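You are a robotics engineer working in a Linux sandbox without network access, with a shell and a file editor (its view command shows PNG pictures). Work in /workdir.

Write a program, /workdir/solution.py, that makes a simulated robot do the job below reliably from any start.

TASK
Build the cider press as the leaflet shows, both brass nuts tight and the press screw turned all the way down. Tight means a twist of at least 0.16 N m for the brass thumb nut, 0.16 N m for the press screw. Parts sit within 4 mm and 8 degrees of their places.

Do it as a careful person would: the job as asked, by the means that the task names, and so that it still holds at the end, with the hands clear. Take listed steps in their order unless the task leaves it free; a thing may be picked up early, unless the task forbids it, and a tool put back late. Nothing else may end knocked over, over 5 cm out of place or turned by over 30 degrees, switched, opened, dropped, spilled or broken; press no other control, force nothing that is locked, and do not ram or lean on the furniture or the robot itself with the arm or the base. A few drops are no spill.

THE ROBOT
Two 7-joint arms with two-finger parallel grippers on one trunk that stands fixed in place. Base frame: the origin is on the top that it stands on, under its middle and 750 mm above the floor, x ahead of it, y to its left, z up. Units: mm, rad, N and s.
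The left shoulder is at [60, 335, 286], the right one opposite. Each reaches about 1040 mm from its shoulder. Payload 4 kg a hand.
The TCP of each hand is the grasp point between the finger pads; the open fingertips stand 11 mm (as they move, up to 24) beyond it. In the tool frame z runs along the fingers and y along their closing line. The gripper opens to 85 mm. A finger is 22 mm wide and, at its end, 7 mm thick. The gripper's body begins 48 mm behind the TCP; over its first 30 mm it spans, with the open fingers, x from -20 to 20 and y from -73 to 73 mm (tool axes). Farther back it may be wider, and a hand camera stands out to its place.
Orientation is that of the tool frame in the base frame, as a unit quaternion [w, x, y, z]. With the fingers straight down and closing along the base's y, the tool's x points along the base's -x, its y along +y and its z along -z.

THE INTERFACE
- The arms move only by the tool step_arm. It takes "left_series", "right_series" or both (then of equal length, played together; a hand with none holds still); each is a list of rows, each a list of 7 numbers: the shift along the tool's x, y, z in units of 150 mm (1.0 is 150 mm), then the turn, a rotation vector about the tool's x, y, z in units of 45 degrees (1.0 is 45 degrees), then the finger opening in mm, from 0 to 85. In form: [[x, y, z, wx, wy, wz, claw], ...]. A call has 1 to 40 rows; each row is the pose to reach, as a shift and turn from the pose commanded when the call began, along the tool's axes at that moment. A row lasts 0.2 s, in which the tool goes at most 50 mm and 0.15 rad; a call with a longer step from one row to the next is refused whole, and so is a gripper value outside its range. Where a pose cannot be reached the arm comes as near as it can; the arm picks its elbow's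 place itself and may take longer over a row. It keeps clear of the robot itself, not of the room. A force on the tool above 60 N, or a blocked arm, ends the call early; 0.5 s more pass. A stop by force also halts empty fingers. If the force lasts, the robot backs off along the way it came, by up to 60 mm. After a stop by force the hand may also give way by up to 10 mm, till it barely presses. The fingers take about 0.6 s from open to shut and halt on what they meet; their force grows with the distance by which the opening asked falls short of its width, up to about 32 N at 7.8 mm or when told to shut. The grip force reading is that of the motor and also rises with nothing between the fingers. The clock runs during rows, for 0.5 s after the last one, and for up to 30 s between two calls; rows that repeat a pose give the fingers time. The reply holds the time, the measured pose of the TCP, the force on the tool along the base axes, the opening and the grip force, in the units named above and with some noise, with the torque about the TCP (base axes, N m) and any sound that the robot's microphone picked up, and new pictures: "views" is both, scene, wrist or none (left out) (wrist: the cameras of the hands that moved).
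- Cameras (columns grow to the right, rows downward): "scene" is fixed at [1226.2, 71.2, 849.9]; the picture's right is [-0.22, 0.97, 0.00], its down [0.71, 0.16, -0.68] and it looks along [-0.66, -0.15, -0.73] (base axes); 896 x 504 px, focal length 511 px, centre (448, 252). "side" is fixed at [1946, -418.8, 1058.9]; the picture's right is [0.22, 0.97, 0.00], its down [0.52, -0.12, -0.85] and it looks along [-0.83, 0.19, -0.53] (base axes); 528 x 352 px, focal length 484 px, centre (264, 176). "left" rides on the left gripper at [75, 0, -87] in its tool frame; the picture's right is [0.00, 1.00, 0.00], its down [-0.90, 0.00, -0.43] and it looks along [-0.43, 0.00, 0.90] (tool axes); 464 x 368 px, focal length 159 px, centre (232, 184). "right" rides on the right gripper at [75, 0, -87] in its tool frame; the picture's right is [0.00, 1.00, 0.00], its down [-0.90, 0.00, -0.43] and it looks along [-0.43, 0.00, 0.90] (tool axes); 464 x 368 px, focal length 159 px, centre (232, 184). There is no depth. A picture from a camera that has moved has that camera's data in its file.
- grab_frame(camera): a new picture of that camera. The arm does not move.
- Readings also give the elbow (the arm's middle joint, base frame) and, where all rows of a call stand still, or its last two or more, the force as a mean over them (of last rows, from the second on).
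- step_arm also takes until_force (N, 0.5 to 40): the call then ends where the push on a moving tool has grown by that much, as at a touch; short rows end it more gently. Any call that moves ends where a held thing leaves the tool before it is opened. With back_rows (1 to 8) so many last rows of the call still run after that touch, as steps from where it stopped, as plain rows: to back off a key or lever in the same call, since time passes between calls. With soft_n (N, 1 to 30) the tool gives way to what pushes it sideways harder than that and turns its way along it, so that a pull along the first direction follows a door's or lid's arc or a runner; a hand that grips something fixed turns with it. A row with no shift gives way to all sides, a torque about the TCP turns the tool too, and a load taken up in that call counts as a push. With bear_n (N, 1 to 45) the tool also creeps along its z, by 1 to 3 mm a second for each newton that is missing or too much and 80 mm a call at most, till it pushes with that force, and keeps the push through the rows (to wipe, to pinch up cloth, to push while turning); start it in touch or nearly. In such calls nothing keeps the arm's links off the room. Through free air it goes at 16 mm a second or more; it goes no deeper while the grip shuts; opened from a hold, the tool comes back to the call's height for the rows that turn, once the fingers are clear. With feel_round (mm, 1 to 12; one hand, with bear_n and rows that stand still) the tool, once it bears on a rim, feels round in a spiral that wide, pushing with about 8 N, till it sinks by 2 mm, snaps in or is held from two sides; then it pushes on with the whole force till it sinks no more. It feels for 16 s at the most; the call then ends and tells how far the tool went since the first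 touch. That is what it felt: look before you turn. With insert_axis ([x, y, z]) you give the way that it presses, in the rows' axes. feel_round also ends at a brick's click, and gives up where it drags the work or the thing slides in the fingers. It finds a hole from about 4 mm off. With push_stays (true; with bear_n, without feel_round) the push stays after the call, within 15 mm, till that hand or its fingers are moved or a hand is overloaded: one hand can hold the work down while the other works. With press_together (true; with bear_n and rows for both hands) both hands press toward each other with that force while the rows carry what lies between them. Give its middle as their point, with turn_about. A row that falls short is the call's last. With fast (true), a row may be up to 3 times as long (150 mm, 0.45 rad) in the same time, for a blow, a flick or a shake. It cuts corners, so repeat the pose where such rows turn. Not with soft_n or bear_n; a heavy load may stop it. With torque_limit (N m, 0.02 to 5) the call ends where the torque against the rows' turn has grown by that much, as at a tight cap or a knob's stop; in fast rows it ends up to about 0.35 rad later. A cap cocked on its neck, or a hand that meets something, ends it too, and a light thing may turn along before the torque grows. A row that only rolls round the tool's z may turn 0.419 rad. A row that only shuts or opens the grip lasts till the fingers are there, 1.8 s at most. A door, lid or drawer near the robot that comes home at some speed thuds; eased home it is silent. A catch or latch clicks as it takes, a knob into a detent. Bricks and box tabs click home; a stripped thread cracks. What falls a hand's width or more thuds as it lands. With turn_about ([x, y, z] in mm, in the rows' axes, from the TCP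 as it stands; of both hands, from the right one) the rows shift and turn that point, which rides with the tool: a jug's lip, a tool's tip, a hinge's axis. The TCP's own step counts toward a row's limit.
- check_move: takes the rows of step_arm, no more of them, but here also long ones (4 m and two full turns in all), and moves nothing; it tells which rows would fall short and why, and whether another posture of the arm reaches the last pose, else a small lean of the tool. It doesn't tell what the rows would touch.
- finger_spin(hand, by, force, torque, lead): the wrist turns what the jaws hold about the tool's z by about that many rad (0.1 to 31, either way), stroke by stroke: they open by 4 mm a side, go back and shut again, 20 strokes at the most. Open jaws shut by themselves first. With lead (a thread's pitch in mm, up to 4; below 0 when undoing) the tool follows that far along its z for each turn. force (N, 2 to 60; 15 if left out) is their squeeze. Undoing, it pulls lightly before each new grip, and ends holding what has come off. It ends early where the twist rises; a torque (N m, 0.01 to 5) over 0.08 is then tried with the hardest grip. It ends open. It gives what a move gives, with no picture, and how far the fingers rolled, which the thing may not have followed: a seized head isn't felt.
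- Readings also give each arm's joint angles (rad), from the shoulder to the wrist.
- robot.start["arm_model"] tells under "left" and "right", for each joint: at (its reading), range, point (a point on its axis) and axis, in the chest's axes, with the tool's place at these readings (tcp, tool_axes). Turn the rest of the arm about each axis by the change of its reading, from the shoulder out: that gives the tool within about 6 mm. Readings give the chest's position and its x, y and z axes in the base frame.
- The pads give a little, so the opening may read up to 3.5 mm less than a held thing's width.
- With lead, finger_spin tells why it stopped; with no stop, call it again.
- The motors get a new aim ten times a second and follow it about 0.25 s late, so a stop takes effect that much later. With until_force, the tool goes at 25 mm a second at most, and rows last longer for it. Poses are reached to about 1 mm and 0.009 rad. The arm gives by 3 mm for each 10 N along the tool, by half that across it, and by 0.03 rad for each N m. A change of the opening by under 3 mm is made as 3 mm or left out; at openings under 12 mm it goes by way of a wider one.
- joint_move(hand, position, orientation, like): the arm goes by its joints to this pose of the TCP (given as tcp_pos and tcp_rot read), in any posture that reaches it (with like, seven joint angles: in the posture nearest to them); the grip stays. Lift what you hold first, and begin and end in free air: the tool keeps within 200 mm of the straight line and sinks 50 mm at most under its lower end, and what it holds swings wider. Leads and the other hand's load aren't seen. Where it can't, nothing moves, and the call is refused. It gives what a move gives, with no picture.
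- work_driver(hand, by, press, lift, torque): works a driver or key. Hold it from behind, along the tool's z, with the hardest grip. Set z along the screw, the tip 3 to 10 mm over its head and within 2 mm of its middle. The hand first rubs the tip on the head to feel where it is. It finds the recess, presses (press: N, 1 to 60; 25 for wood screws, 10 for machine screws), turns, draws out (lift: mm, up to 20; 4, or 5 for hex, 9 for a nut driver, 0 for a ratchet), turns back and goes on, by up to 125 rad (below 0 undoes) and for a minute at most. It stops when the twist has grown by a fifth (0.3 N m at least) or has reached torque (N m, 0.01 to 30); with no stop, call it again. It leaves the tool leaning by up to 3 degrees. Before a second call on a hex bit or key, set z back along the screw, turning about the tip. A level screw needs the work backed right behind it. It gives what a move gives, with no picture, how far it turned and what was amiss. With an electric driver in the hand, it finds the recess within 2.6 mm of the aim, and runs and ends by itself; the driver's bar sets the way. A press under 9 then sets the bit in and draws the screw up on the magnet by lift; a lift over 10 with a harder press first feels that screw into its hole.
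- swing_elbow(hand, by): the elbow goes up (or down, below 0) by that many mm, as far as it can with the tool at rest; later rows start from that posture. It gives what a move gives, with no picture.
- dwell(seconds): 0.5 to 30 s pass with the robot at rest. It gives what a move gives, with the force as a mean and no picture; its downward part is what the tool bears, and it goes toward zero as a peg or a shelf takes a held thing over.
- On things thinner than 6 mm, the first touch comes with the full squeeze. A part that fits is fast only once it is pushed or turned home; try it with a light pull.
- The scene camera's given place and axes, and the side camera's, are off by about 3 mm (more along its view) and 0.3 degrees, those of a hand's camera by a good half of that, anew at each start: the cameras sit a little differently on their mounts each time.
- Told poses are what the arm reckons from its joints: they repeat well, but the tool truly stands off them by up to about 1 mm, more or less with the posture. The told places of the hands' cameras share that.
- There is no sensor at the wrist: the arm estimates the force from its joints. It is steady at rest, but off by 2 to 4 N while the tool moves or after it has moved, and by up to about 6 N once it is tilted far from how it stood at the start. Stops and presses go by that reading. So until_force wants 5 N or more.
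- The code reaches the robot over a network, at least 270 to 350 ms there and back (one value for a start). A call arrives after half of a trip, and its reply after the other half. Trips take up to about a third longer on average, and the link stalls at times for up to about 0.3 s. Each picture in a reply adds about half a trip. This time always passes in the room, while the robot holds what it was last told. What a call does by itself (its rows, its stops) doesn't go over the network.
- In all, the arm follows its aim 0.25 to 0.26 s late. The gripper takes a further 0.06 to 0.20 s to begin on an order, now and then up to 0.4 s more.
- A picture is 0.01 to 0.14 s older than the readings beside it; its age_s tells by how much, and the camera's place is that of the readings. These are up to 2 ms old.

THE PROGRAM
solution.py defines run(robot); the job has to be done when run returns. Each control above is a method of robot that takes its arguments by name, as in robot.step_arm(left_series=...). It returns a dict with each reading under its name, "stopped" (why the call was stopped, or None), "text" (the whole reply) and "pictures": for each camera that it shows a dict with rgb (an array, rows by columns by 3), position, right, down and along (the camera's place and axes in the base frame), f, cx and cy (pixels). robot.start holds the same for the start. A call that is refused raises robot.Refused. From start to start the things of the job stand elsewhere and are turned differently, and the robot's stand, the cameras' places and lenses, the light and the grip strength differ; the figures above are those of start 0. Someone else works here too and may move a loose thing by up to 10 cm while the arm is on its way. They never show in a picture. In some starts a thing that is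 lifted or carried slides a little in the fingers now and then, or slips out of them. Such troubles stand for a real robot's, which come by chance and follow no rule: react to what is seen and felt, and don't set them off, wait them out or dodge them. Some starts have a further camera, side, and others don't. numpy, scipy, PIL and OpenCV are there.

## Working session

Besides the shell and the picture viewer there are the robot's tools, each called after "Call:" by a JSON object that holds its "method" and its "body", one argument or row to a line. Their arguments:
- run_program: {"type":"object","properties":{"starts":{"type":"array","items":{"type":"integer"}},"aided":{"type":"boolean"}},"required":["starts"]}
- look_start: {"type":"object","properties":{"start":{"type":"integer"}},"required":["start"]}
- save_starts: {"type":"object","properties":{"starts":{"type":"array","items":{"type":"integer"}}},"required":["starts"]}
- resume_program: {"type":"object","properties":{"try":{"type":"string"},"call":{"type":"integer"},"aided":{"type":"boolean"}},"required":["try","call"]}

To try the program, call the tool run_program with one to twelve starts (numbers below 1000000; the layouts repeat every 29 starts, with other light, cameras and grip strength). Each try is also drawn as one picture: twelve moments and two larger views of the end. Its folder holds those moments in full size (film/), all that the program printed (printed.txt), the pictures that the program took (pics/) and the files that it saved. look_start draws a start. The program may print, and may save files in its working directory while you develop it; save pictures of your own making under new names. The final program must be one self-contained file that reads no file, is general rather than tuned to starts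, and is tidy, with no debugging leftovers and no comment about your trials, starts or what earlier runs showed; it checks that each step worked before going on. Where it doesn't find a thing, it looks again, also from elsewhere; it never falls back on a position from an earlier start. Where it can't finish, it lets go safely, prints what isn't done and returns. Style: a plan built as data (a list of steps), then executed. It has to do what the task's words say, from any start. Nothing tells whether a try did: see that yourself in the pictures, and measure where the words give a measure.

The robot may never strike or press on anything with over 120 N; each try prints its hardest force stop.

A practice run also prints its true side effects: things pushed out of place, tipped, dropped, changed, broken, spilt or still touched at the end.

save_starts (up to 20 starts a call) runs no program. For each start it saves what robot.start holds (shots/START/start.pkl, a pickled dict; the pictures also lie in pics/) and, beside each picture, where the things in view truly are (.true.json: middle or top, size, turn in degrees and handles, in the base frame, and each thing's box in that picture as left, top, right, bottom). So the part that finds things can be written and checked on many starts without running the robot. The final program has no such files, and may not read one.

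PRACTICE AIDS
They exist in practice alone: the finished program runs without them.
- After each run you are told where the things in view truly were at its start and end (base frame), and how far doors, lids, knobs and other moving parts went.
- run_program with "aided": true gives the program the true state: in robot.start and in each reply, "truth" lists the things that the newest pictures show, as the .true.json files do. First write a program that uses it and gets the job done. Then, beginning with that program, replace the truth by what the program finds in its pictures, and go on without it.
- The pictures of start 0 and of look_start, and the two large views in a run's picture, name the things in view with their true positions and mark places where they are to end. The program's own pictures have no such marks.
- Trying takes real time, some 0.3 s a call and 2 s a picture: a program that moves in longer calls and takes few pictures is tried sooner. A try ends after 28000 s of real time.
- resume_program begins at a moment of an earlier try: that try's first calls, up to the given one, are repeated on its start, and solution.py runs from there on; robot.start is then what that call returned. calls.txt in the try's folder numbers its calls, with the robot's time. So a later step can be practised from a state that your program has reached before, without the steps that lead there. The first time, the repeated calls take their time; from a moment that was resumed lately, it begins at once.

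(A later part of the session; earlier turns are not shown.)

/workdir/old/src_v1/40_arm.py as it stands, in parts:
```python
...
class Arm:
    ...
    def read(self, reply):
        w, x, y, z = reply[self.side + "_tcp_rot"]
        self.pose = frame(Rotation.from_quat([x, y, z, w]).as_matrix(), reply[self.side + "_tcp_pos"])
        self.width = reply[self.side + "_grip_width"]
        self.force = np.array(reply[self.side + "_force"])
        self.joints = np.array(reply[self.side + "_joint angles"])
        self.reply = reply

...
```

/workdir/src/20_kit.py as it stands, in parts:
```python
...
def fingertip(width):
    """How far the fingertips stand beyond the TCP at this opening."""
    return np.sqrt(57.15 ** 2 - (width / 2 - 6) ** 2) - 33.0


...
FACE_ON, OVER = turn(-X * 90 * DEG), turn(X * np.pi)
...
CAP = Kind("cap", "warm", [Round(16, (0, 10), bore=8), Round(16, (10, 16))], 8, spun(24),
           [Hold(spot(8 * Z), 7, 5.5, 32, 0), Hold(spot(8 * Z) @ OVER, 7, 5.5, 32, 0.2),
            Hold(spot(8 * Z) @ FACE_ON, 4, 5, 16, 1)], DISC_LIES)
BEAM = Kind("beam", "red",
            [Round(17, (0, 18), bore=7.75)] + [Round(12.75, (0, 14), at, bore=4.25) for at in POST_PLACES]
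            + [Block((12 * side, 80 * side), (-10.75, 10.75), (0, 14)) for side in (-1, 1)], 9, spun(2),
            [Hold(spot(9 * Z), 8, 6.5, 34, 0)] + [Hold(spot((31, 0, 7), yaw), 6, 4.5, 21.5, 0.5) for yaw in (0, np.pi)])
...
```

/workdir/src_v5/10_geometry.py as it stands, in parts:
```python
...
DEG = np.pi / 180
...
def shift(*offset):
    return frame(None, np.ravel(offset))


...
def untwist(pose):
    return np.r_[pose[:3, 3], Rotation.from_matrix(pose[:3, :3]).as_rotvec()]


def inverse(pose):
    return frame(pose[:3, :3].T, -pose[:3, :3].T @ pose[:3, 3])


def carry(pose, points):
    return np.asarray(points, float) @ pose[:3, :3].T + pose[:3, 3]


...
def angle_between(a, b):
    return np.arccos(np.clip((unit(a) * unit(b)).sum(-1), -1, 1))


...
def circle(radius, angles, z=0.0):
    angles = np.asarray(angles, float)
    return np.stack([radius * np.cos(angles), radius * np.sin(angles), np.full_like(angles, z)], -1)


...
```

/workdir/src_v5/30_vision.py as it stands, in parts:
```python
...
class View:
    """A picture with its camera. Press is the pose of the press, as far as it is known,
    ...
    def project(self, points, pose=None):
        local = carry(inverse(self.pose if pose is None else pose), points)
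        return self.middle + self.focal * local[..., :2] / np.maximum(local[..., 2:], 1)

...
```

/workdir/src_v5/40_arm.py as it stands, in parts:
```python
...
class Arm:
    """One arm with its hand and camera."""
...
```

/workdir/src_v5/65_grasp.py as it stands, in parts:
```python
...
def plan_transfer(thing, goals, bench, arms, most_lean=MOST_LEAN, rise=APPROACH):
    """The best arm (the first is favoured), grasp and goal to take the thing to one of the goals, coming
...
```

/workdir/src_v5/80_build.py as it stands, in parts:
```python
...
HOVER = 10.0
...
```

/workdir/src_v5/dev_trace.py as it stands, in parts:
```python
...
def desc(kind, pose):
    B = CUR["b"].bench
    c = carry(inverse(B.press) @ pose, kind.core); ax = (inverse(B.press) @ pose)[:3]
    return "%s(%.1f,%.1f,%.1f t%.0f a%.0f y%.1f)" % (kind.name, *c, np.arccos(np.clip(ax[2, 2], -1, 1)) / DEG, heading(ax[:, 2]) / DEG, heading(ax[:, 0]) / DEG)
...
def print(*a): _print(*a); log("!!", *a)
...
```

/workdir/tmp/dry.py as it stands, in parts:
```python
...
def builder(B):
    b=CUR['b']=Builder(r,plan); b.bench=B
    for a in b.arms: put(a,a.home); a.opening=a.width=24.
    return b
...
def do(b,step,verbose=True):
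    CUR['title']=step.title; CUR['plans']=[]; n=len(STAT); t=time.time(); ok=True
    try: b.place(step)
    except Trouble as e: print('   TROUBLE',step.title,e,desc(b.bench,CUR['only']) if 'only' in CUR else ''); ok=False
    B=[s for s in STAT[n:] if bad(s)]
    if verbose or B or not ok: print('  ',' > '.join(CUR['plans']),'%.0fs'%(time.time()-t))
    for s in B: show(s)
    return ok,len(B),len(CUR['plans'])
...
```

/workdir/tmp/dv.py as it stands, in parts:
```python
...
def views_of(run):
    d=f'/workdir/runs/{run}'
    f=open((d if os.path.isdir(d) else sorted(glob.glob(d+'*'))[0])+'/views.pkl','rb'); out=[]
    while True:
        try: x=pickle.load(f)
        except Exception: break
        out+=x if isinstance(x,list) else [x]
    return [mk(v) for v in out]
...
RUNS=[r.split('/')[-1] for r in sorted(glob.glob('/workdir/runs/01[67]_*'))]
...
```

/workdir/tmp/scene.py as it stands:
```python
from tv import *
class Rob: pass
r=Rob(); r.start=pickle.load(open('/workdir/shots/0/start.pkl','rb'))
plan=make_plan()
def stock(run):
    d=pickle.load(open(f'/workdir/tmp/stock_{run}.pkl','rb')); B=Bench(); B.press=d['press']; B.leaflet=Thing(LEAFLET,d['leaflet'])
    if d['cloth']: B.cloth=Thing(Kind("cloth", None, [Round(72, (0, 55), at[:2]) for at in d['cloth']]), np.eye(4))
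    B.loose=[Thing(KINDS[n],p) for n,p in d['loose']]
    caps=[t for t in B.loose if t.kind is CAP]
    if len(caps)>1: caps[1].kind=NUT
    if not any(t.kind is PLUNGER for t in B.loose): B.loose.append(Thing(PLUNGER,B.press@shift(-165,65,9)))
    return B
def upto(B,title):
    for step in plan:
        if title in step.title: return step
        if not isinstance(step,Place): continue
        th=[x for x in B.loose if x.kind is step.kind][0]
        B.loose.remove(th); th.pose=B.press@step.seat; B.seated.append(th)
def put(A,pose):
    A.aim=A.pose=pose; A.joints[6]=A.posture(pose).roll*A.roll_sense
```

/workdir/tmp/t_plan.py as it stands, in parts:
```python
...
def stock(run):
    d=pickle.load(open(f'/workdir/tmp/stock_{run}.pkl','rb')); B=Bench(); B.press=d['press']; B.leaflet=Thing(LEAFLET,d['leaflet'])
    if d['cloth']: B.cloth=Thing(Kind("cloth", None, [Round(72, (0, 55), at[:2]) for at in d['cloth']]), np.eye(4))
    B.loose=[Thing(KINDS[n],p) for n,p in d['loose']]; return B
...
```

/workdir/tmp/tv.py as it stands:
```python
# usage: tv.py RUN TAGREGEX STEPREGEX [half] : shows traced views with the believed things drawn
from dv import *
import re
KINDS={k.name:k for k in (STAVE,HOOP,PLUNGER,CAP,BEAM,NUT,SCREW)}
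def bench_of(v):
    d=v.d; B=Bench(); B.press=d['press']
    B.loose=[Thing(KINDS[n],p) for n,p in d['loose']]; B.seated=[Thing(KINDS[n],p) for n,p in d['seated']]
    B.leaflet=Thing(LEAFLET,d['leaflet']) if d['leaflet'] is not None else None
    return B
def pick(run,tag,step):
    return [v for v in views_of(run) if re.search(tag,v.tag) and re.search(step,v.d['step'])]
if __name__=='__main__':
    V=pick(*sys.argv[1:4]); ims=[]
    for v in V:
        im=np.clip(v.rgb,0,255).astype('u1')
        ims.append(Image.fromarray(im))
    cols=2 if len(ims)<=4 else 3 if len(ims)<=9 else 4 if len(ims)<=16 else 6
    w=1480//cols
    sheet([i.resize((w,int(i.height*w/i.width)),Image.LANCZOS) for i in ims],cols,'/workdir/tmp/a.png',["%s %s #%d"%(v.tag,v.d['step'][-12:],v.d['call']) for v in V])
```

```bash
cd /workdir/tmp && cat dry.py | head -90; (OMP_NUM_THREADS=1 timeout 560 python -u dry.py drop cap 0 10 > b0.txt 2>&1 &  OMP_NUM_THREADS=1 timeout 560 python -u dry.py all 0 2 > b1.txt 2>&1; wait); tail -30 b0.txt b1.txt | cut -c1-220
```

```text
# dry run of planning and routes with an ideal arm and perfect sight
from scene import *
import types
class Refused(Exception): pass
r.Refused=Refused
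STAT=[]
class DV:
    def __init__(s,pose): s.eye=carry(pose,CAMERA_PLACE)
def j5(arm,poses):
    p=arm.posture(poses); out=p.wrist-arm.shoulder; n=unit(np.cross(Z,out)); d=np.cross(n,unit(p.wrist-p.elbow)); t=poses[...,:3,2]
    return np.arctan2((t*n).sum(-1),(t*d).sum(-1))
def play(self,poses,views="none",**o):
    P=np.array([self.aim]+list(poses)); p=self.posture(P)
    e=self.ease(P); b=CUR['b']
    roll=np.unwrap(p.roll); a5=np.unwrap(j5(self,P))
    room=b.bench.room(self.body(P,self.opening,self.load)) if CUR.get('travel') else 99
    er=b.bench.room(self.body(P[[0,-1]],self.opening,self.load)) if CUR.get('travel') else 99
    STAT.append(dict(endroom=er,step=CUR.get('title'),side=self.side,travel=CUR.get('travel'),ease=e.min(),ends=min(e[0],e[-1]),bend=p.bend.min(),j5=np.abs(a5).max(),j7=np.abs(roll).max(),lean=p.lean.min(),length=p.length.max(),room=room,rows=len(P),
        rate=max(np.abs(np.diff(roll)).max(),np.abs(np.diff(a5)).max())))
    put(self,P[-1]); self.width=self.load.width if self.load else CUR.get('w') if self.opening==0 and CUR.get('w') else self.opening
    self.elbow=self.posture(self.pose).elbow
    return False
Arm.play=play; Arm.look=lambda self,press: DV(self.pose); Arm.is_tangled=lambda s: False; Arm.lift_elbow=lambda s: None
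CUR={}
_travel=Worker.travel
def travel(self,goal):
    CUR['travel']=True; t=time.time()
    try: _travel(self,goal)
    finally: CUR['travel']=False; CUR['t']=CUR.get('t',0)+time.time()-t
Worker.travel=travel
G=globals()
import dv,tv,scene
def setall(n,f):
    for m in (dv,tv,scene): setattr(m,n,f)
    G[n]=f
setall('locate',lambda kind,place,views,bench,known=None,**k: Fit(kind,known.pose,0.6 if kind is known.kind else 0.1))
setall('refit',lambda kind,pose,*a: Fit(kind,pose,0.6))
Builder.see_load=lambda s,v: None; Builder.see_guide=lambda s,k,v: np.eye(4); Builder.check_seat=lambda s,t: None
def work_in(s,goal,low): s.arm.creep(goal@inverse(s.arm.load.pose)); return True
Builder.work_in=work_in
_th=Builder.take_hold
def take_hold(s,thing,tr):
    CUR['w']=tr.width; CUR.setdefault('plans',[]).append(re.sub(r'\.\d| y[-\d.]+','',desc(s.bench,thing))+' %s w%.0f z%.1f %.0f/%.0f e%.2f/%.2f'%(tr.arm.side[0],tr.width,carry(tr.grasp,(0,0,fingertip(tr.width)))[2],angle_between((thing.pose@tr.grasp)[:3,2],-Z)/DEG,angle_between((tr.goal@tr.grasp)[:3,2],-Z)/DEG,tr.arm.ease(thing.pose@tr.grasp),tr.arm.ease(tr.goal@tr.grasp)))
    try: _th(s,thing,tr)
    finally: CUR['w']=None
Builder.take_hold=take_hold
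_drag=Builder.drag
def drag(s,thing,arm,hand,step): CUR['plans'].append(re.sub(r'\.\d| y[-\d.]+','',desc(s.bench,thing))+' DRAG%.0f'%np.linalg.norm(step[:3,3])); _drag(s,thing,arm,hand,step)
Builder.drag=drag
def builder(B):
    b=CUR['b']=Builder(r,plan); b.bench=B
    for a in b.arms: put(a,a.home); a.opening=a.width=24.
    return b
def bad(s): return s['ease']<min(s['ends'],0)-0.15 or s['room']<min(0.5,s['endroom']-.5) or s['j5']>2.3 or s['j7']>2.95 or s['bend']<0.25
def show(s): print('     BAD',' '.join('%s %.2f'%(k,s[k]) for k in 'travel ease ends bend j5 j7 lean length room endroom'.split()))
def do(b,step,verbose=True):
    CUR['title']=step.title; CUR['plans']=[]; n=len(STAT); t=time.time(); ok=True
    try: b.place(step)
    except Trouble as e: print('   TROUBLE',step.title,e,desc(b.bench,CUR['only']) if 'only' in CUR else ''); ok=False
    B=[s for s in STAT[n:] if bad(s)]
    if verbose or B or not ok: print('  ',' > '.join(CUR['plans']),'%.0fs'%(time.time()-t))
    for s in B: show(s)
    return ok,len(B),len(CUR['plans'])
def random_screw(B,rng):
    th=[t for t in B.loose if t.kind is SCREW][0]
    while True:
        x,y=rng.uniform(-260,150),rng.uniform(-200,200)
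        z=34 if -150<y<128 else 25
        pose=B.press@spot((x,y,z),rng.uniform(0,7))@turn(Y*90*DEG)@turn(Z*30*DEG)@shift(-SCREW.core)
        if B.room(np.insert(carry(pose,SCREW.skin),3,0,1),th)>-0.8 and B.room_beside(np.insert(carry(pose,SCREW.skin),3,0,1),th,9)>2: th.pose=pose; return
if __name__=='__main__':
    if sys.argv[1]=='all':
        for run in RUNS[int(sys.argv[2]):int(sys.argv[3])]:
            b=builder(stock(run)); print(run)
            for step in plan:
                if isinstance(step,Place): do(b,step,step.kind is not STAVE)
    if sys.argv[1]=='screw':
        res=[]
        for seed in range(int(sys.argv[2]),int(sys.argv[3])):
            rng=np.random.default_rng(seed); B=stock(RUNS[seed%len(RUNS)]); step=upto(B,'put the screw')
            if seed>=len(RUNS): random_screw(B,rng)
            b=builder(B); print(seed,end=''); res.append(do(b,step))
        res=np.array(res); print('ok',res[:,0].mean(),'bad',(res[:,1]>0).mean(),'moves',res[:,2].mean())
    if sys.argv[1]=='drop':
        kind=KINDS[sys.argv[2]]; res=[]
        for seed in range(int(sys.argv[3]),int(sys.argv[4])):
            rng=np.random.default_rng(seed); B=stock(RUNS[seed%len(RUNS)])
            steps=[s for s in plan if isinstance(s,Place) and s.kind is kind]; step=upto(B,steps[rng.integers(len(steps))].title)
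            th=[t for t in B.loose if t.kind is kind][0]
            while True:tail: option used in invalid context -- 3
```

```bash
cd /workdir/tmp && cat b0.txt b1.txt | cut -c1-240
```

```text
0   cap(135,-94,17 t0 a0) l w32 z2.5 0/0 e1.00/1.00 5s
1   cap(-181,-97,17 t0 a0) l w32 z2.5 0/0 e1.00/1.00 5s
2   cap(108,84,24 t90 a75) l w32 z8.7 30/60 e0.31/0.28 7s
3   cap(-213,86,17 t0 a0) l w32 z2.5 0/0 e1.00/1.00 6s
4   cap(358,-0,24 t90 a32) l w32 z10.2 15/0 e1.00/1.00 > cap(230,30,24 t90 a30) l w32 z4.7 60/30 e0.65/1.00 114s
5   cap(257,115,17 t0 a0) l w32 z2.5 0/0 e1.00/1.00 3s
6   cap(390,46,17 t0 a0) l w32 z2.5 0/0 e0.86/1.00 4s
7   cap(126,149,15 t90 a90) l w32 z10.2 0/0 e0.78/1.00 > cap(330,50,24 t90 a150) r w32 z4.7 60/30 e0.58/1.00 139s
8   cap(-91,185,8 t0 a0) r w32 z2.5 0/0 e1.00/1.00 4s
9   cap(192,157,15 t90 a-15) r w16 z8.0 45/45 e0.50/0.83 > cap(310,30,24 t90 a60) l w32 z4.7 60/30 e0.52/1.00 130s
ok 1.0 bad 0.0 moves 1.3
travel cpu 44.65365195274353
016_start10
   hoop(265,52,17 t0 a-160) l w6 z6.0 0/0 e1.00/1.00 6s
   plunger(-165,65,21 t0 a-40) l w30 z57.0 0/0 e1.00/1.00 3s
   cap(292,-134,17 t0 a55) l w32 z6.3 20/20 e1.00/1.00 5s
   beam(265,-61,18 t0 a-111) l w34 z2.5 0/0 e0.66/1.00 4s
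   nut(428,-131,10 t0 a-40) l w28 z11.5 47/47 e1.00/1.00 > nut(210,-50,19 t0 a0) l w28 z3.5 0/0 e1.00/1.00 10s
   nut(117,-163,15 t58 a-95) r w28 z13.0 15/60 e1.00/1.00 > nut(210,-50,19 t0 a0) l w28 z3.5 0/0 e1.00/1.00 8s
   screw(-59,-148,33 t92 a118) l w49 z47.7 58/40 e0.84/1.00 6s
017_start29
   hoop(266,52,17 t0 a140) l w6 z6.0 0/0 e1.00/1.00 7s
   plunger(-165,64,21 t0 a-28) l w30 z57.0 0/0 e1.00/1.00 3s
   cap(282,-153,17 t0 a46) l w32 z6.3 20/20 e1.00/1.00 5s
   beam(266,-60,18 t0 a-129) l w34 z2.5 0/0 e0.66/1.00 4s
   nut(412,-51,12 t28 a-7) l w28 z13.0 32/60 e0.90/0.78 > nut(270,-10,19 t0 a0) l w28 z3.5 0/0 e1.00/1.00 10s
   nut(357,-159,15 t34 a-93) l w28 z13.0 28/60 e0.91/0.78 > nut(270,-10,19 t0 a0) l w28 z3.5 0/0 e1.00/1.00 7s
   screw(-181,-22,34 t91 a83) r w54 z50.1 31/60 e1.00/0.88 8s
travel cpu 129.64698719978333
```

```bash
cd /workdir/tmp && tail -12 dry.py; cat > d3.py <<'EOF'
from dry import *
for seed in map(int,sys.argv[1:]):
    B=stock(RUNS[seed]); step=upto(B,'put the cap')
    th=[t for t in B.loose if t.kind is CAP][0]; th.pose=B.press@shift([(135,-94,25),(-91,185,16)][seed%2])@OVER
    b=builder(B); do(b,step)
EOF
(OMP_NUM_THREADS=1 timeout 560 python -u d3.py 0 > b0.txt 2>&1 &  OMP_NUM_THREADS=1 timeout 560 python -u d3.py 1 > b1.txt 2>&1; wait); cat b0.txt b1.txt | cut -c1-300
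```

```text
            th=[t for t in B.loose if t.kind is kind][0]
            while True:
                x,y=rng.uniform(-330,400),rng.uniform(-200,190)
                lies=[np.eye(4)]*(kind is not STAVE)+kind.on_side+([shift(0,0,15.5)@turn(X*np.pi)] if kind is NUT else [])
                lie=lies[rng.integers(len(lies))]
                pose=B.press@spot((x,y,9 if -156<y<134 else 0),rng.uniform(0,7))@lie
                sk=np.insert(carry(pose,kind.skin),3,0,1)
                if B.room(sk,th)>-0.8 and B.room_beside(sk,th,9)>0.5: th.pose=pose; break
            B.loose.sort(key=lambda t:t is not th)
            b=builder(B); print(seed,end=''); CUR['only']=th; res.append(do(b,step))
        res=np.array(res); print('ok',res[:,0].mean(),'bad',(res[:,1]>0).mean(),'moves',res[:,2].mean())
    print('travel cpu',CUR.get('t'))
   cap(135,-94,17 t180 a-90) l w32 z4.6 54/36 e0.99/0.75 > cap(210,50,24 t90 a60) l w32 z6.3 50/40 e1.00/1.00 115s
   cap(-91,185,8 t180 a-90) l w32 z6.4 40/50 e1.00/0.60 > cap(270,90,24 t90 a-150) r w32 z12.0 30/60 e0.86/1.00 83s
```

```bash
cd /workdir && head -5 solution.py; ls src; python - <<'EOF'
import re,ast,collections
s=open('/workdir/solution.py').read()
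print(len(s.splitlines()), max(map(len,s.splitlines())))
t=ast.parse(s)
defs=set()
for n in ast.walk(t):
    if isinstance(n,(ast.FunctionDef,ast.ClassDef)): defs.add(n.name)
for n in t.body:
    if isinstance(n,ast.Assign):
        for x in ast.walk(n):
            if isinstance(x,ast.Name) and isinstance(x.ctx,ast.Store): defs.add(x.id)
for d in sorted(defs):
    if len(re.findall(r'\b'+d+r'\b',s))<2: print('unused',d)
EOF
python -m pyflakes solution.py 2>&1 | head; grep -n -i -E "start [0-9]|trial|debug|truth|open\(" solution.py; df -h /workdir | tail -1; du -sh runs; free -m
```

```text
import contextlib
import copy
import functools
import itertools
from collections import namedtuple
10_geometry.py
20_kit.py
30_vision.py
40_arm.py
50_bench.py
60_find.py
65_grasp.py
70_work.py
80_build.py
dev_common.py
dev_drop.py
dev_dropdata.py
dev_flip.py
dev_hold.py
dev_kin.py
dev_staves.py
dev_survey.py
dev_trace.py
1903 120
python3.13: No module named pyflakes
483:    trials = np.concatenate([carry(press, carry(turn(Z * yaw), SIEVE_HOLES) + offsets)
485:    holes = trials[view.sample("spots", view.project(trials)).sum(1).argmax()]
1190:    trials = list(best_poses(kind, resting_poses(kind, place, spread, bench, known), rough_views, int(5 + spread / 5)))
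1192:        trials += [pose @ CAP_OVER for pose in trials[:3]]
1193:    fits = [Fit(kind, trials[0], 0.0)]
1194:    for pose in trials + ([known.pose] if known and known.kind is kind else []):
/dev/vda        252G  3.1G   79G   4% /
1.4G	runs
               total        used        free      shared  buff/cache   available
Mem:            3984         365        3317          13         528        3619
Swap:              0           0           0
```

```bash
cd /workdir && python - <<'EOF'
p='src/10_geometry.py'
s=open(p).read()
doc='''"""Builds the cider press in the leaflet's order: staves, hoop, plunger, cap, beam, nuts and screw.

The plan (make_plan, at the end of the file) is a list of steps. The robot first calibrates its hand cameras on the
sieve's holes and surveys the bench by fitting models of the parts to the edges in its pictures. For each step it then
looks at the part again, chooses an arm and a grasp, brings the part to its seat by sight and touch, and checks it
there. After any trouble it backs out, surveys the bench anew and tries again.
"""
'''
open(p,'w').write(doc+s)
EOF
sed -i 's/\btrials\b/guesses/g' src/30_vision.py src/60_find.py && ./build.sh && awk 'length>120' solution.py; rm -rf src_v6; cp -r src src_v6
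```

```text
(no output)
```

Call:
{"method": "run_program", "body": {
  "starts": [87,91,93,94,96,97]
}}

```text
start 87: the program ran to its end; ended at 2006 s after 549 calls; force stops 0; side effects: none; picture: runs/034_start87/film.png
truly, at the start (base frame, mm): oak stave middle [283.0, -304.0, 53.0], turned 45.0 degrees; oak stave middle [313.0, -274.0, 53.0], turned 45.0 degrees; oak stave middle [342.0, -245.0, 53.0], turned 45.0 degrees; oak stave middle [372.0, -215.0, 53.0], turned 45.0 degrees; oak stave middle [241.0, -262.0, 53.0], turned 45.0 degrees; oak stave middle [270.0, -232.0, 53.0], turned 45.0 degrees; oak stave middle [300.0, -202.0, 53.0], turned 45.0 degrees; oak stave middle [330.0, -172.0, 53.0], turned 45.0 degrees; oak stave middle [198.0, -219.0, 53.0], turned 45.0 degrees; oak stave middle [228.0, -189.0, 53.0], turned 45.0 degrees; oak stave middle [257.0, -160.0, 53.0], turned 45.0 degrees; oak stave middle [287.0, -130.0, 53.0], turned 45.0 degrees; iron hoop middle [635.0, 235.0, 17.0], turned 45.0 degrees; oak plunger middle [322.0, -60.0, 53.0], turned 45.0 degrees; thrust cap middle [792.0, 101.0, 17.0], turned 62.0 degrees; press beam middle [716.0, 154.0, 18.0], turned 45.0 degrees
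truly, at the end (base frame, mm): oak stave middle [457.0, -35.0, 71.0], turned 61.0 degrees; oak stave middle [438.0, 37.0, 71.0], turned -30.0 degrees; oak stave middle [538.0, 10.0, 71.0], turned 180.0 degrees; oak stave middle [511.0, 56.0, 71.0], turned 60.0 degrees; oak stave middle [431.0, 10.0, 71.0], turned 0.0 degrees; oak stave middle [511.0, -35.0, 71.0], turned 120.0 degrees; oak stave middle [458.0, 56.0, 71.0], turned -60.0 degrees; oak stave middle [530.0, 37.0, 71.0], turned 30.0 degrees; oak stave middle [485.0, -42.0, 71.0], turned 90.0 degrees; oak stave middle [438.0, -16.0, 71.0], turned 30.0 degrees; oak stave middle [530.0, -15.0, 71.0], turned 150.0 degrees; oak stave middle [485.0, 63.0, 71.0], turned 90.0 degrees; iron hoop middle [484.0, 11.0, 100.0], turned 45.0 degrees; oak plunger middle [485.0, 12.0, 86.0], turned 35.0 degrees; thrust cap middle [485.0, 12.0, 128.0], turned 118.0 degrees; press beam middle [485.0, 11.0, 160.0], turned -135.0 degrees
put the screw into the beam: the screw is no longer where it was
The press is built.

start 91: the program ran to its end; ended at 1867 s after 516 calls; force stops 0; side effects: none; picture: runs/034_start91/film.png
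truly, at the start (base frame, mm): oak stave middle [283.0, -304.0, 53.0], turned 45.0 degrees; oak stave middle [313.0, -274.0, 53.0], turned 45.0 degrees; oak stave middle [342.0, -245.0, 53.0], turned 45.0 degrees; oak stave middle [372.0, -215.0, 53.0], turned 45.0 degrees; oak stave middle [241.0, -262.0, 53.0], turned 45.0 degrees; oak stave middle [270.0, -232.0, 53.0], turned 45.0 degrees; oak stave middle [300.0, -202.0, 53.0], turned 45.0 degrees; oak stave middle [330.0, -172.0, 53.0], turned 45.0 degrees; oak stave middle [198.0, -219.0, 53.0], turned 45.0 degrees; oak stave middle [228.0, -189.0, 53.0], turned 45.0 degrees; oak stave middle [257.0, -160.0, 53.0], turned 45.0 degrees; oak stave middle [287.0, -130.0, 53.0], turned 45.0 degrees; iron hoop middle [635.0, 235.0, 17.0], turned 45.0 degrees; oak plunger middle [322.0, -60.0, 53.0], turned 45.0 degrees; thrust cap middle [677.0, 29.0, 17.0], turned -41.0 degrees; press beam middle [716.0, 154.0, 18.0], turned 45.0 degrees
truly, at the end (base frame, mm): oak stave middle [458.0, -35.0, 71.0], turned 60.0 degrees; oak stave middle [439.0, 37.0, 71.0], turned -30.0 degrees; oak stave middle [538.0, 11.0, 71.0], turned -180.0 degrees; oak stave middle [511.0, 56.0, 71.0], turned 60.0 degrees; oak stave middle [432.0, 10.0, 71.0], turned 0.0 degrees; oak stave middle [511.0, -35.0, 71.0], turned 120.0 degrees; oak stave middle [458.0, 57.0, 71.0], turned -60.0 degrees; oak stave middle [530.0, 37.0, 71.0], turned 30.0 degrees; oak stave middle [485.0, -42.0, 71.0], turned 90.0 degrees; oak stave middle [439.0, -16.0, 71.0], turned 30.0 degrees; oak stave middle [531.0, -16.0, 71.0], turned 150.0 degrees; iron hoop middle [484.0, 11.0, 100.0], turned 45.0 degrees; oak plunger middle [485.0, 10.0,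 86.0], turned -173.0 degrees; thrust cap middle [484.0, 10.0, 128.0], turned -15.0 degrees; press beam middle [485.0, 11.0, 160.0], turned 45.0 degrees; brass thumb nut middle [424.0, -50.0, 173.0], turned -71.0 degrees
put the plunger in: the plunger slipped out of the fingers
put nut 2 on: the nut is no longer where it was
The press is built.

start 93: the program ran to its end; ended at 1794 s after 485 calls; force stops 0; side effects: none; picture: runs/034_start93/film.png
truly, at the start (base frame, mm): oak stave middle [283.0, -304.0, 53.0], turned 45.0 degrees; oak stave middle [313.0, -274.0, 53.0], turned 45.0 degrees; oak stave middle [342.0, -245.0, 53.0], turned 45.0 degrees; oak stave middle [372.0, -215.0, 53.0], turned 45.0 degrees; oak stave middle [241.0, -262.0, 53.0], turned 45.0 degrees; oak stave middle [270.0, -232.0, 53.0], turned 45.0 degrees; oak stave middle [300.0, -202.0, 53.0], turned 45.0 degrees; oak stave middle [330.0, -172.0, 53.0], turned 45.0 degrees; oak stave middle [198.0, -219.0, 53.0], turned 45.0 degrees; oak stave middle [228.0, -189.0, 53.0], turned 45.0 degrees; oak stave middle [257.0, -160.0, 53.0], turned 45.0 degrees; oak stave middle [287.0, -130.0, 53.0], turned 45.0 degrees; iron hoop middle [653.0, 252.0, 17.0], turned -124.0 degrees; oak plunger middle [539.0, -176.0, 51.0], turned 134.0 degrees; thrust cap middle [685.0, 5.0, 17.0], turned 2.0 degrees; press beam middle [716.0, 154.0, 18.0], turned 45.0 degrees
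truly, at the end (base frame, mm): oak stave middle [457.0, -35.0, 71.0], turned 60.0 degrees; oak stave middle [438.0, 37.0, 71.0], turned -30.0 degrees; oak stave middle [537.0, 11.0, 71.0], turned -180.0 degrees; oak stave middle [511.0, 57.0, 71.0], turned 60.0 degrees; oak stave middle [432.0, 11.0, 71.0], turned 0.0 degrees; oak stave middle [511.0, -35.0, 71.0], turned 120.0 degrees; oak stave middle [458.0, 57.0, 71.0], turned -60.0 degrees; oak stave middle [531.0, 37.0, 71.0], turned 30.0 degrees; oak stave middle [485.0, -42.0, 71.0], turned 90.0 degrees; oak stave middle [438.0, -15.0, 71.0], turned 30.0 degrees; oak stave middle [530.0, -15.0, 71.0], turned 150.0 degrees; oak stave middle [485.0, 64.0, 71.0], turned 90.0 degrees; iron hoop middle [484.0, 11.0, 100.0], turned -135.0 degrees; oak plunger middle [484.0, 11.0, 86.0], turned -172.0 degrees; thrust cap middle [484.0, 11.0, 128.0], turned 13.0 degrees; press beam middle [484.0, 12.0, 160.0], turned 45.0 degrees
The press is built.

start 94: the program ran to its end; ended at 1709 s after 471 calls; force stops 0; side effects: none; picture: runs/034_start94/film.png
truly, at the start (base frame, mm): oak stave middle [283.0, -304.0, 53.0], turned 45.0 degrees; oak stave middle [313.0, -274.0, 53.0], turned 45.0 degrees; oak stave middle [342.0, -245.0, 53.0], turned 45.0 degrees; oak stave middle [372.0, -215.0, 53.0], turned 45.0 degrees; oak stave middle [241.0, -262.0, 53.0], turned 45.0 degrees; oak stave middle [270.0, -232.0, 53.0], turned 45.0 degrees; oak stave middle [300.0, -202.0, 53.0], turned 45.0 degrees; oak stave middle [330.0, -172.0, 53.0], turned 45.0 degrees; oak stave middle [198.0, -219.0, 53.0], turned 45.0 degrees; oak stave middle [228.0, -189.0, 53.0], turned 45.0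 degrees; oak stave middle [257.0, -160.0, 53.0], turned 45.0 degrees; oak stave middle [287.0, -130.0, 53.0], turned 45.0 degrees; iron hoop middle [635.0, 235.0, 17.0], turned 45.0 degrees; oak plunger middle [322.0, -60.0, 53.0], turned 45.0 degrees; thrust cap middle [743.0, 42.0, 15.0], turned 42.0 degrees; press beam middle [716.0, 154.0, 18.0], turned 45.0 degrees
truly, at the end (base frame, mm): oak stave middle [458.0, -35.0, 71.0], turned 60.0 degrees; oak stave middle [438.0, 37.0, 71.0], turned -30.0 degrees; oak stave middle [537.0, 11.0, 71.0], turned 180.0 degrees; oak stave middle [510.0, 57.0, 71.0], turned 60.0 degrees; oak stave middle [431.0, 11.0, 71.0], turned 0.0 degrees; oak stave middle [511.0, -35.0, 71.0], turned 120.0 degrees; oak stave middle [458.0, 56.0, 71.0], turned -60.0 degrees; oak stave middle [530.0, 37.0, 71.0], turned 30.0 degrees; oak stave middle [485.0, -42.0, 71.0], turned 90.0 degrees; oak stave middle [438.0, -15.0, 71.0], turned 30.0 degrees; oak stave middle [530.0, -15.0, 71.0], turned 150.0 degrees; oak stave middle [485.0, 64.0, 71.0], turned 90.0 degrees; iron hoop middle [484.0, 11.0, 100.0], turned 45.0 degrees; oak plunger middle [485.0, 11.0, 86.0], turned 25.0 degrees; thrust cap middle [485.0, 11.0, 128.0], turned 74.0 degrees; press beam middle [484.0, 11.0, 160.0], turned 45.0 degrees
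The press is built.

start 96: the program ran to its end; ended at 1765 s after 634 calls; force stops 0; side effects: none; picture: runs/034_start96/film.png
truly, at the start (base frame, mm): oak stave middle [283.0, -233.0, 53.0], turned 45.0 degrees; oak stave middle [313.0, -204.0, 53.0], turned 45.0 degrees; oak stave middle [342.0, -174.0, 53.0], turned 45.0 degrees; oak stave middle [372.0, -144.0, 53.0], turned 45.0 degrees; oak stave middle [240.0, -191.0, 53.0], turned 45.0 degrees; oak stave middle [270.0, -161.0, 53.0], turned 45.0 degrees; oak stave middle [300.0, -132.0, 53.0], turned 45.0 degrees; oak stave middle [330.0, -102.0, 53.0], turned 45.0 degrees; oak stave middle [198.0, -148.0, 53.0], turned 45.0 degrees; oak stave middle [228.0, -119.0, 53.0], turned 45.0 degrees; oak stave middle [257.0, -89.0, 53.0], turned 45.0 degrees; oak stave middle [287.0, -59.0, 53.0], turned 45.0 degrees; iron hoop middle [635.0, 305.0, 17.0], turned 45.0 degrees; oak plunger middle [322.0, 11.0, 53.0], turned 45.0 degrees; thrust cap middle [620.0, 8.0, 17.0], turned -81.0 degrees; press beam middle [858.0, 316.0, 9.0], turned 135.0 degrees
truly, at the end (base frame, mm): oak stave middle [458.0, 36.0, 71.0], turned 60.0 degrees; oak stave middle [438.0, 108.0, 71.0], turned -30.0 degrees; oak stave middle [538.0, 81.0, 71.0], turned 180.0 degrees; oak stave middle [511.0, 127.0, 71.0], turned 60.0 degrees; oak stave middle [431.0, 82.0, 71.0], turned 0.0 degrees; oak stave middle [511.0, 35.0, 71.0], turned 120.0 degrees; oak stave middle [458.0, 128.0, 71.0], turned -60.0 degrees; oak stave middle [530.0, 108.0, 71.0], turned 30.0 degrees; oak stave middle [484.0, 29.0, 71.0], turned 90.0 degrees; oak stave middle [438.0, 55.0, 71.0], turned 30.0 degrees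; oak stave middle [530.0, 55.0, 71.0], turned 150.0 degrees; oak stave middle [484.0, 135.0, 71.0], turned 90.0 degrees; iron hoop middle [484.0, 82.0, 100.0], turned 45.0 degrees; oak plunger middle [485.0, 82.0, 86.0], turned 134.0 degrees; thrust cap middle [485.0, 82.0, 128.0], turned 50.0 degrees; press beam middle [858.0, 316.0, 9.0], turned 135.0 degrees
put the beam on the posts: there is no way to take the beam
put the beam on the posts: there is no way to take the beam
put the beam on the posts: there is no way to take the beam
put the beam on the posts: there is no way to take the beam
put the beam on the posts: there is no way to take the beam
put the beam on the posts: there is no way to take the beam
put the beam on the posts: there is no way to take the beam
put the beam on the posts: there is no way to take the beam
put the beam on the posts: there is no way to take the beam
put the beam on the posts: there is no way to take the beam
Not done: put the beam on the posts; put nut 1 on; tighten nut 1; put nut 2 on; tighten nut 2; put the screw into the beam; turn the screw down

start 97: the program ran to its end; ended at 2149 s after 611 calls; force stops 0; side effects: none; picture: runs/034_start97/film.png
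truly, at the start (base frame, mm): oak stave middle [283.0, -304.0, 53.0], turned 45.0 degrees; oak stave middle [313.0, -274.0, 53.0], turned 45.0 degrees; oak stave middle [342.0, -245.0, 53.0], turned 45.0 degrees; oak stave middle [372.0, -215.0, 53.0], turned 45.0 degrees; oak stave middle [240.0, -262.0, 53.0], turned 45.0 degrees; oak stave middle [270.0, -232.0, 53.0], turned 45.0 degrees; oak stave middle [300.0, -202.0, 53.0], turned 45.0 degrees; oak stave middle [330.0, -173.0, 53.0], turned 45.0 degrees; oak stave middle [198.0, -219.0, 53.0], turned 45.0 degrees; oak stave middle [228.0, -190.0, 53.0], turned 45.0 degrees; oak stave middle [257.0, -160.0, 53.0], turned 45.0 degrees; oak stave middle [287.0, -130.0, 53.0], turned 45.0 degrees; iron hoop middle [635.0, 235.0, 17.0], turned 45.0 degrees; oak plunger middle [322.0, -60.0, 53.0], turned 45.0 degrees; thrust cap middle [787.0, 122.0, 17.0], turned -10.0 degrees; press beam middle [716.0, 154.0, 18.0], turned 45.0 degrees
truly, at the end (base frame, mm): oak stave middle [458.0, -36.0, 71.0], turned 60.0 degrees; oak stave middle [438.0, 37.0, 71.0], turned -30.0 degrees; oak stave middle [537.0, 11.0, 71.0], turned 180.0 degrees; oak stave middle [511.0, 56.0, 71.0], turned 60.0 degrees; oak stave middle [431.0, 10.0, 71.0], turned 0.0 degrees; oak stave middle [511.0, -35.0, 71.0], turned 120.0 degrees; oak stave middle [457.0, 56.0, 71.0], turned -60.0 degrees; oak stave middle [530.0, 37.0, 71.0], turned 30.0 degrees; oak stave middle [485.0, -42.0, 71.0], turned 90.0 degrees; oak stave middle [438.0, -16.0, 71.0], turned 30.0 degrees; oak stave middle [530.0, -15.0, 71.0], turned 150.0 degrees; iron hoop middle [484.0, 11.0, 100.0], turned 45.0 degrees; oak plunger middle [483.0, 9.0, 86.0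], turned -91.0 degrees; thrust cap middle [483.0, 9.0, 128.0], turned 32.0 degrees; press beam middle [484.0, 11.0, 159.0], turned 45.0 degrees; brass thumb nut middle [424.0, -50.0, 173.0], turned -65.0 degrees
set stave 3: the stave slipped out of the fingers
put nut 1 on: the nut is no longer where it was
put nut 2 on: the nut slipped out of the fingers
The press is built.
```

View /workdir/runs/034_start96/film.png

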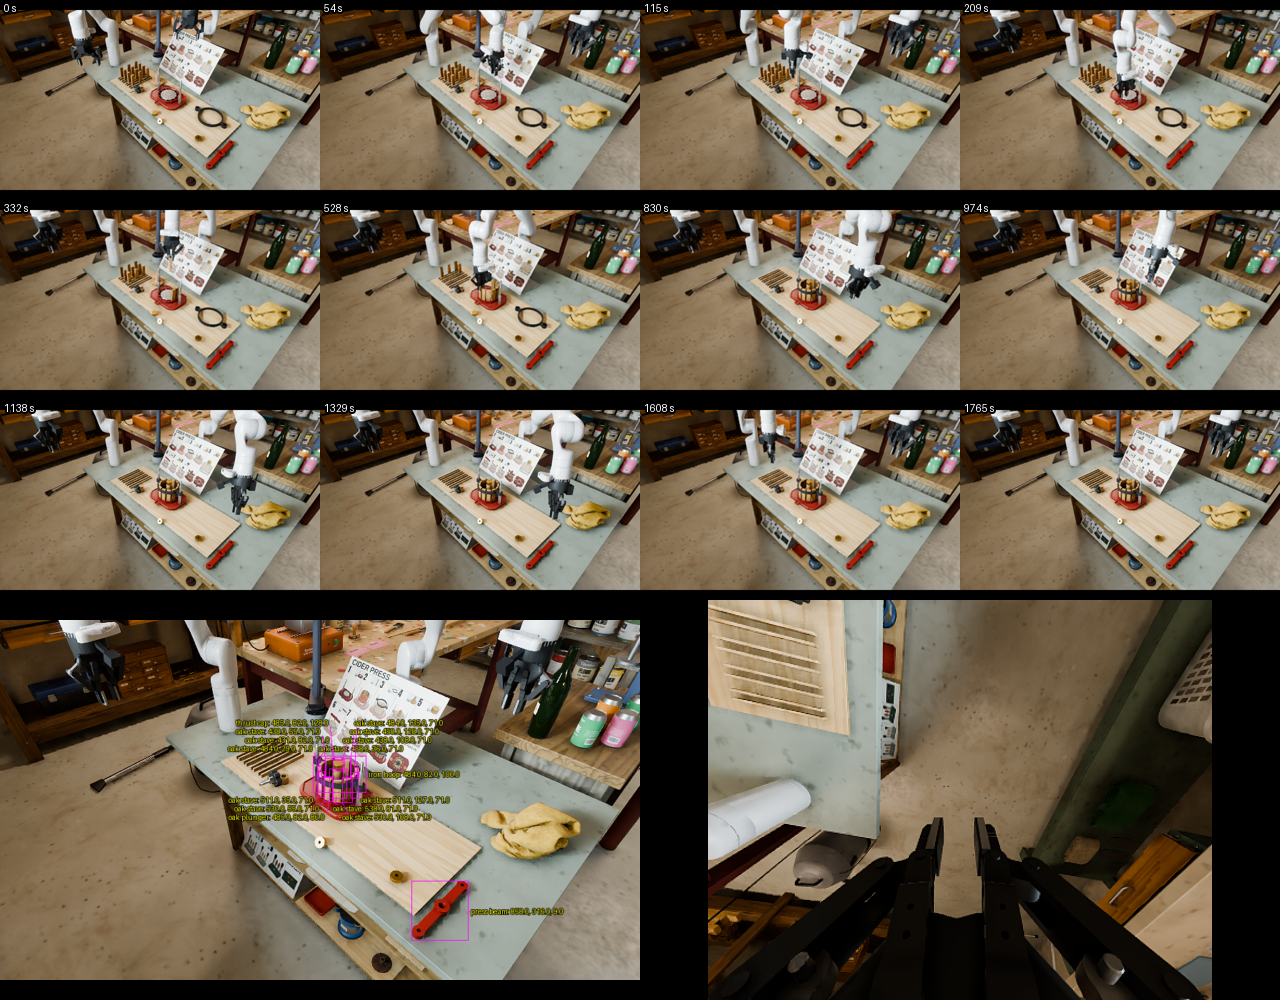

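```bash
cd /workdir; ls runs | grep -E "start(9|38|67)$"; for r in runs/*_start9 runs/*_start38 runs/*_start67; do echo $r; tail -3 $r/printed.txt | cut -c1-200; grep -A8 "== put the beam" $r/log.txt | cut -c1-200; done; ls runs/034_start96/pics | wc -l;  ls runs/034_start96/pics | tail -5
```

```text
017_start38
023_start67
024_start9
026_start9
runs/024_start9
The press is built.
runs/026_start9
set stave 9: the stave slipped out of the fingers
set stave 9: the stave slipped out of the fingers
Not done: set stave 10; set stave 11
runs/017_start38
runs/023_start67
The press is built.
== put the beam on the posts  #239 965s
    off [ 2.13  2.2  -0.6 ] [-2.71  0.79 -1.57] [-0.65  0.45 -0.53  1.24  0.22  1.51  1.15]
  locate examine 2 beam(430.4,-96.6,9.0 t0 a-104 y89.8) 0.62 1.8s
  plan left w22 tip [23.5   0.   10.54] lean 47/47 ease 1.00/1.00 -> beam(0.0,0.0,160.0 t0 a0 y0.0) 0.4s
  take_hold beam sup 0.57 d [ 0.16  0.1  -0.17] [ 0.05 -0.    0.04] 1
  width 22.0
  see_load beam sup 0.41 d [ 0.38 -0.17  0.04] [0.   0.15 0.76] 1
  see_load beam sup 0.41 d [ 0.39 -0.17  0.04] [0.   0.15 0.76] 1
  see_guide hoop sup 0.43 d [ 1.02  1.18 -0.  ] [-0.   0.   0.2] 1
380
685_side.png
687_left.json
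687_left.png
691_left.json
691_left.png
```

```bash
cd /workdir/tmp && cat ../runs/034_start96/pics/691_left.json; cat > h1.py <<'EOF'
from dry import *
B=stock('017_start38'); step=upto(B,'put the beam')
th=[t for t in B.loose if t.kind is BEAM][0]; print(desc(B,th), untwist(B.press)); print([desc(B,t) for t in B.loose])
b=builder(B); p0=th.pose.copy()
def plan_finish(thing, bench):
    goals = shift(0, 0, step.let_go) @ bench.press @ step.seat @ step.kind.fits
    return plan_transfer(thing, goals, bench, b.ready_arms, step.most_lean, step.mouth - step.let_go + HOVER)
for dx in (-3,-2,-1,-0.5,0,0.5,1,2,4):
    th.pose=B.press@shift(dx,0,0)@inverse(B.press)@p0
    t=time.time(); tr=plan_finish(th,B)
    print(dx, tr and (tr.width,tr.opening,carry(tr.grasp,(0,0,fingertip(tr.width))),angle_between((th.pose@tr.grasp)[:3,2],-Z)/DEG,tr.merit), '%.1f'%(time.time()-t))
EOF
OMP_NUM_THREADS=1 timeout 500 python -u h1.py
```

```text
{"position": [746.8, 258.5, 127.5], "right": [-0.9707, 0.0268, -0.2391], "down": [-0.1322, 0.7709, 0.6231], "along": [0.2011, 0.6365, -0.7447], "f": 158.9, "cx": 232.0, "cy": 184.0, "age_s": 0.02}beam(429.5,-98.3,9.0 t0 a124 y90.0) [484.02  81.73   0.     0.     0.     0.79]
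['beam(429.5,-98.3,9.0 t0 a124 y90.0)', 'screw(-172.4,-98.7,33.9 t89 a83 y171.8)', 'nut(312.0,-111.1,19.0 t0 a-34 y-89.9)', 'nut(105.5,-164.3,14.1 t52 a-87 y-89.7)']
-3 None 1.2
-2 None 1.2
-1 None 1.3
-0.5 None 1.1
0 (np.float64(21.5), np.float64(30.5), array([23.5 ,  0.  , 10.54]), np.float64(47.00000018392145), np.float64(-1.0557282124171379)) 0.9
0.5 (np.float64(21.5), np.float64(30.5), array([23.5 ,  0.  , 10.54]), np.float64(47.00000018392145), np.float64(-0.9338151251717834)) 0.5
1 (np.float64(21.5), np.float64(30.5), array([23.5 ,  0.  , 10.54]), np.float64(47.00000018392145), np.float64(-0.8735623744365559)) 0.5
2 (np.float64(21.5), np.float64(30.5), array([23.5 ,  0.  , 10.54]), np.float64(47.00000018392145), np.float64(-0.8735623744365559)) 1.5
4 (np.float64(21.5), np.float64(35.5), array([23.5 ,  0.  , 10.54]), np.float64(47.00000018392145), np.float64(-0.8314492324116883)) 1.6
```

```bash
cd /workdir/tmp && ls ../runs/034_start96/film | head -20; cat > h2.py <<'EOF'
from scene import *
import json
fs=sorted(glob.glob('/workdir/runs/034_start96/film/*'))
for f in fs: print(f, Image.open(f).size if f.endswith('png') or f.endswith('jpg') else '')
EOF
python h2.py | tail -5; grep -n "PAD_THICKNESS" ../src/[1-9]*.py
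```

```text
00_0s.png
01_54s.png
02_115s.png
03_209s.png
04_332s.png
05_528s.png
06_830s.png
07_974s.png
08_1138s.png
09_1329s.png
10_1608s.png
11_1765s.png
/workdir/runs/034_start96/film/07_974s.png (640, 400)
/workdir/runs/034_start96/film/08_1138s.png (640, 400)
/workdir/runs/034_start96/film/09_1329s.png (640, 400)
/workdir/runs/034_start96/film/10_1608s.png (640, 400)
/workdir/runs/034_start96/film/11_1765s.png (640, 400)
../src/20_kit.py:6:PAD_HALF_WIDTH, PAD_THICKNESS = 11.0, 13.5
../src/20_kit.py:20:        pad = (side * gap, side * (gap + PAD_THICKNESS))
../src/65_grasp.py:26:        corners = [(x * PAD_HALF_WIDTH, y * (hold.width / 2 + PAD_THICKNESS), fingertip(hold.width))
```

```bash
cd /workdir/tmp && cat > h2.py <<'EOF'
from scene import *
ims=[]
V=[View(r.start['pictures']['right'],hand=(Arm(r,'right').pose,85))]
A=views_of('032_start30')
V+=[[v for v in A if v.hand and v.tag=='take_hold' and 'plunger' in v.d['step']][0],[v for v in A if v.hand and v.tag=='survey'][4]]
for v in V:
    pose,w=v.hand; g,t=w/2,fingertip(w)
    c=v.project(carry(pose,(0,g+7,t-18))); k=9; size=500
    M=np.array([[k,0,size/2-k*c[0]],[0,k,size/2-k*c[1]]])
    im=np.clip(255*(np.maximum(cv2.warpAffine(v.rgb.astype('f4'),M,(size,size),flags=cv2.INTER_CUBIC),0)/255)**0.5,0,255).astype('u1')
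    for y,col in ((0,(0,255,0)),(7,(0,255,255)),(13.5,(255,0,255))):
        for back in range(0,39,5):
            for x in (11,):
                q=v.project(carry(pose,(x,g+y,t-back)))*k+M[:,2]; cv2.circle(im,(int(q[0]),int(q[1])),2,col,-1)
    ims.append(im)
Image.fromarray(np.hstack(ims)).save('a.png')
EOF
python h2.py
```

```text
(no output)
```

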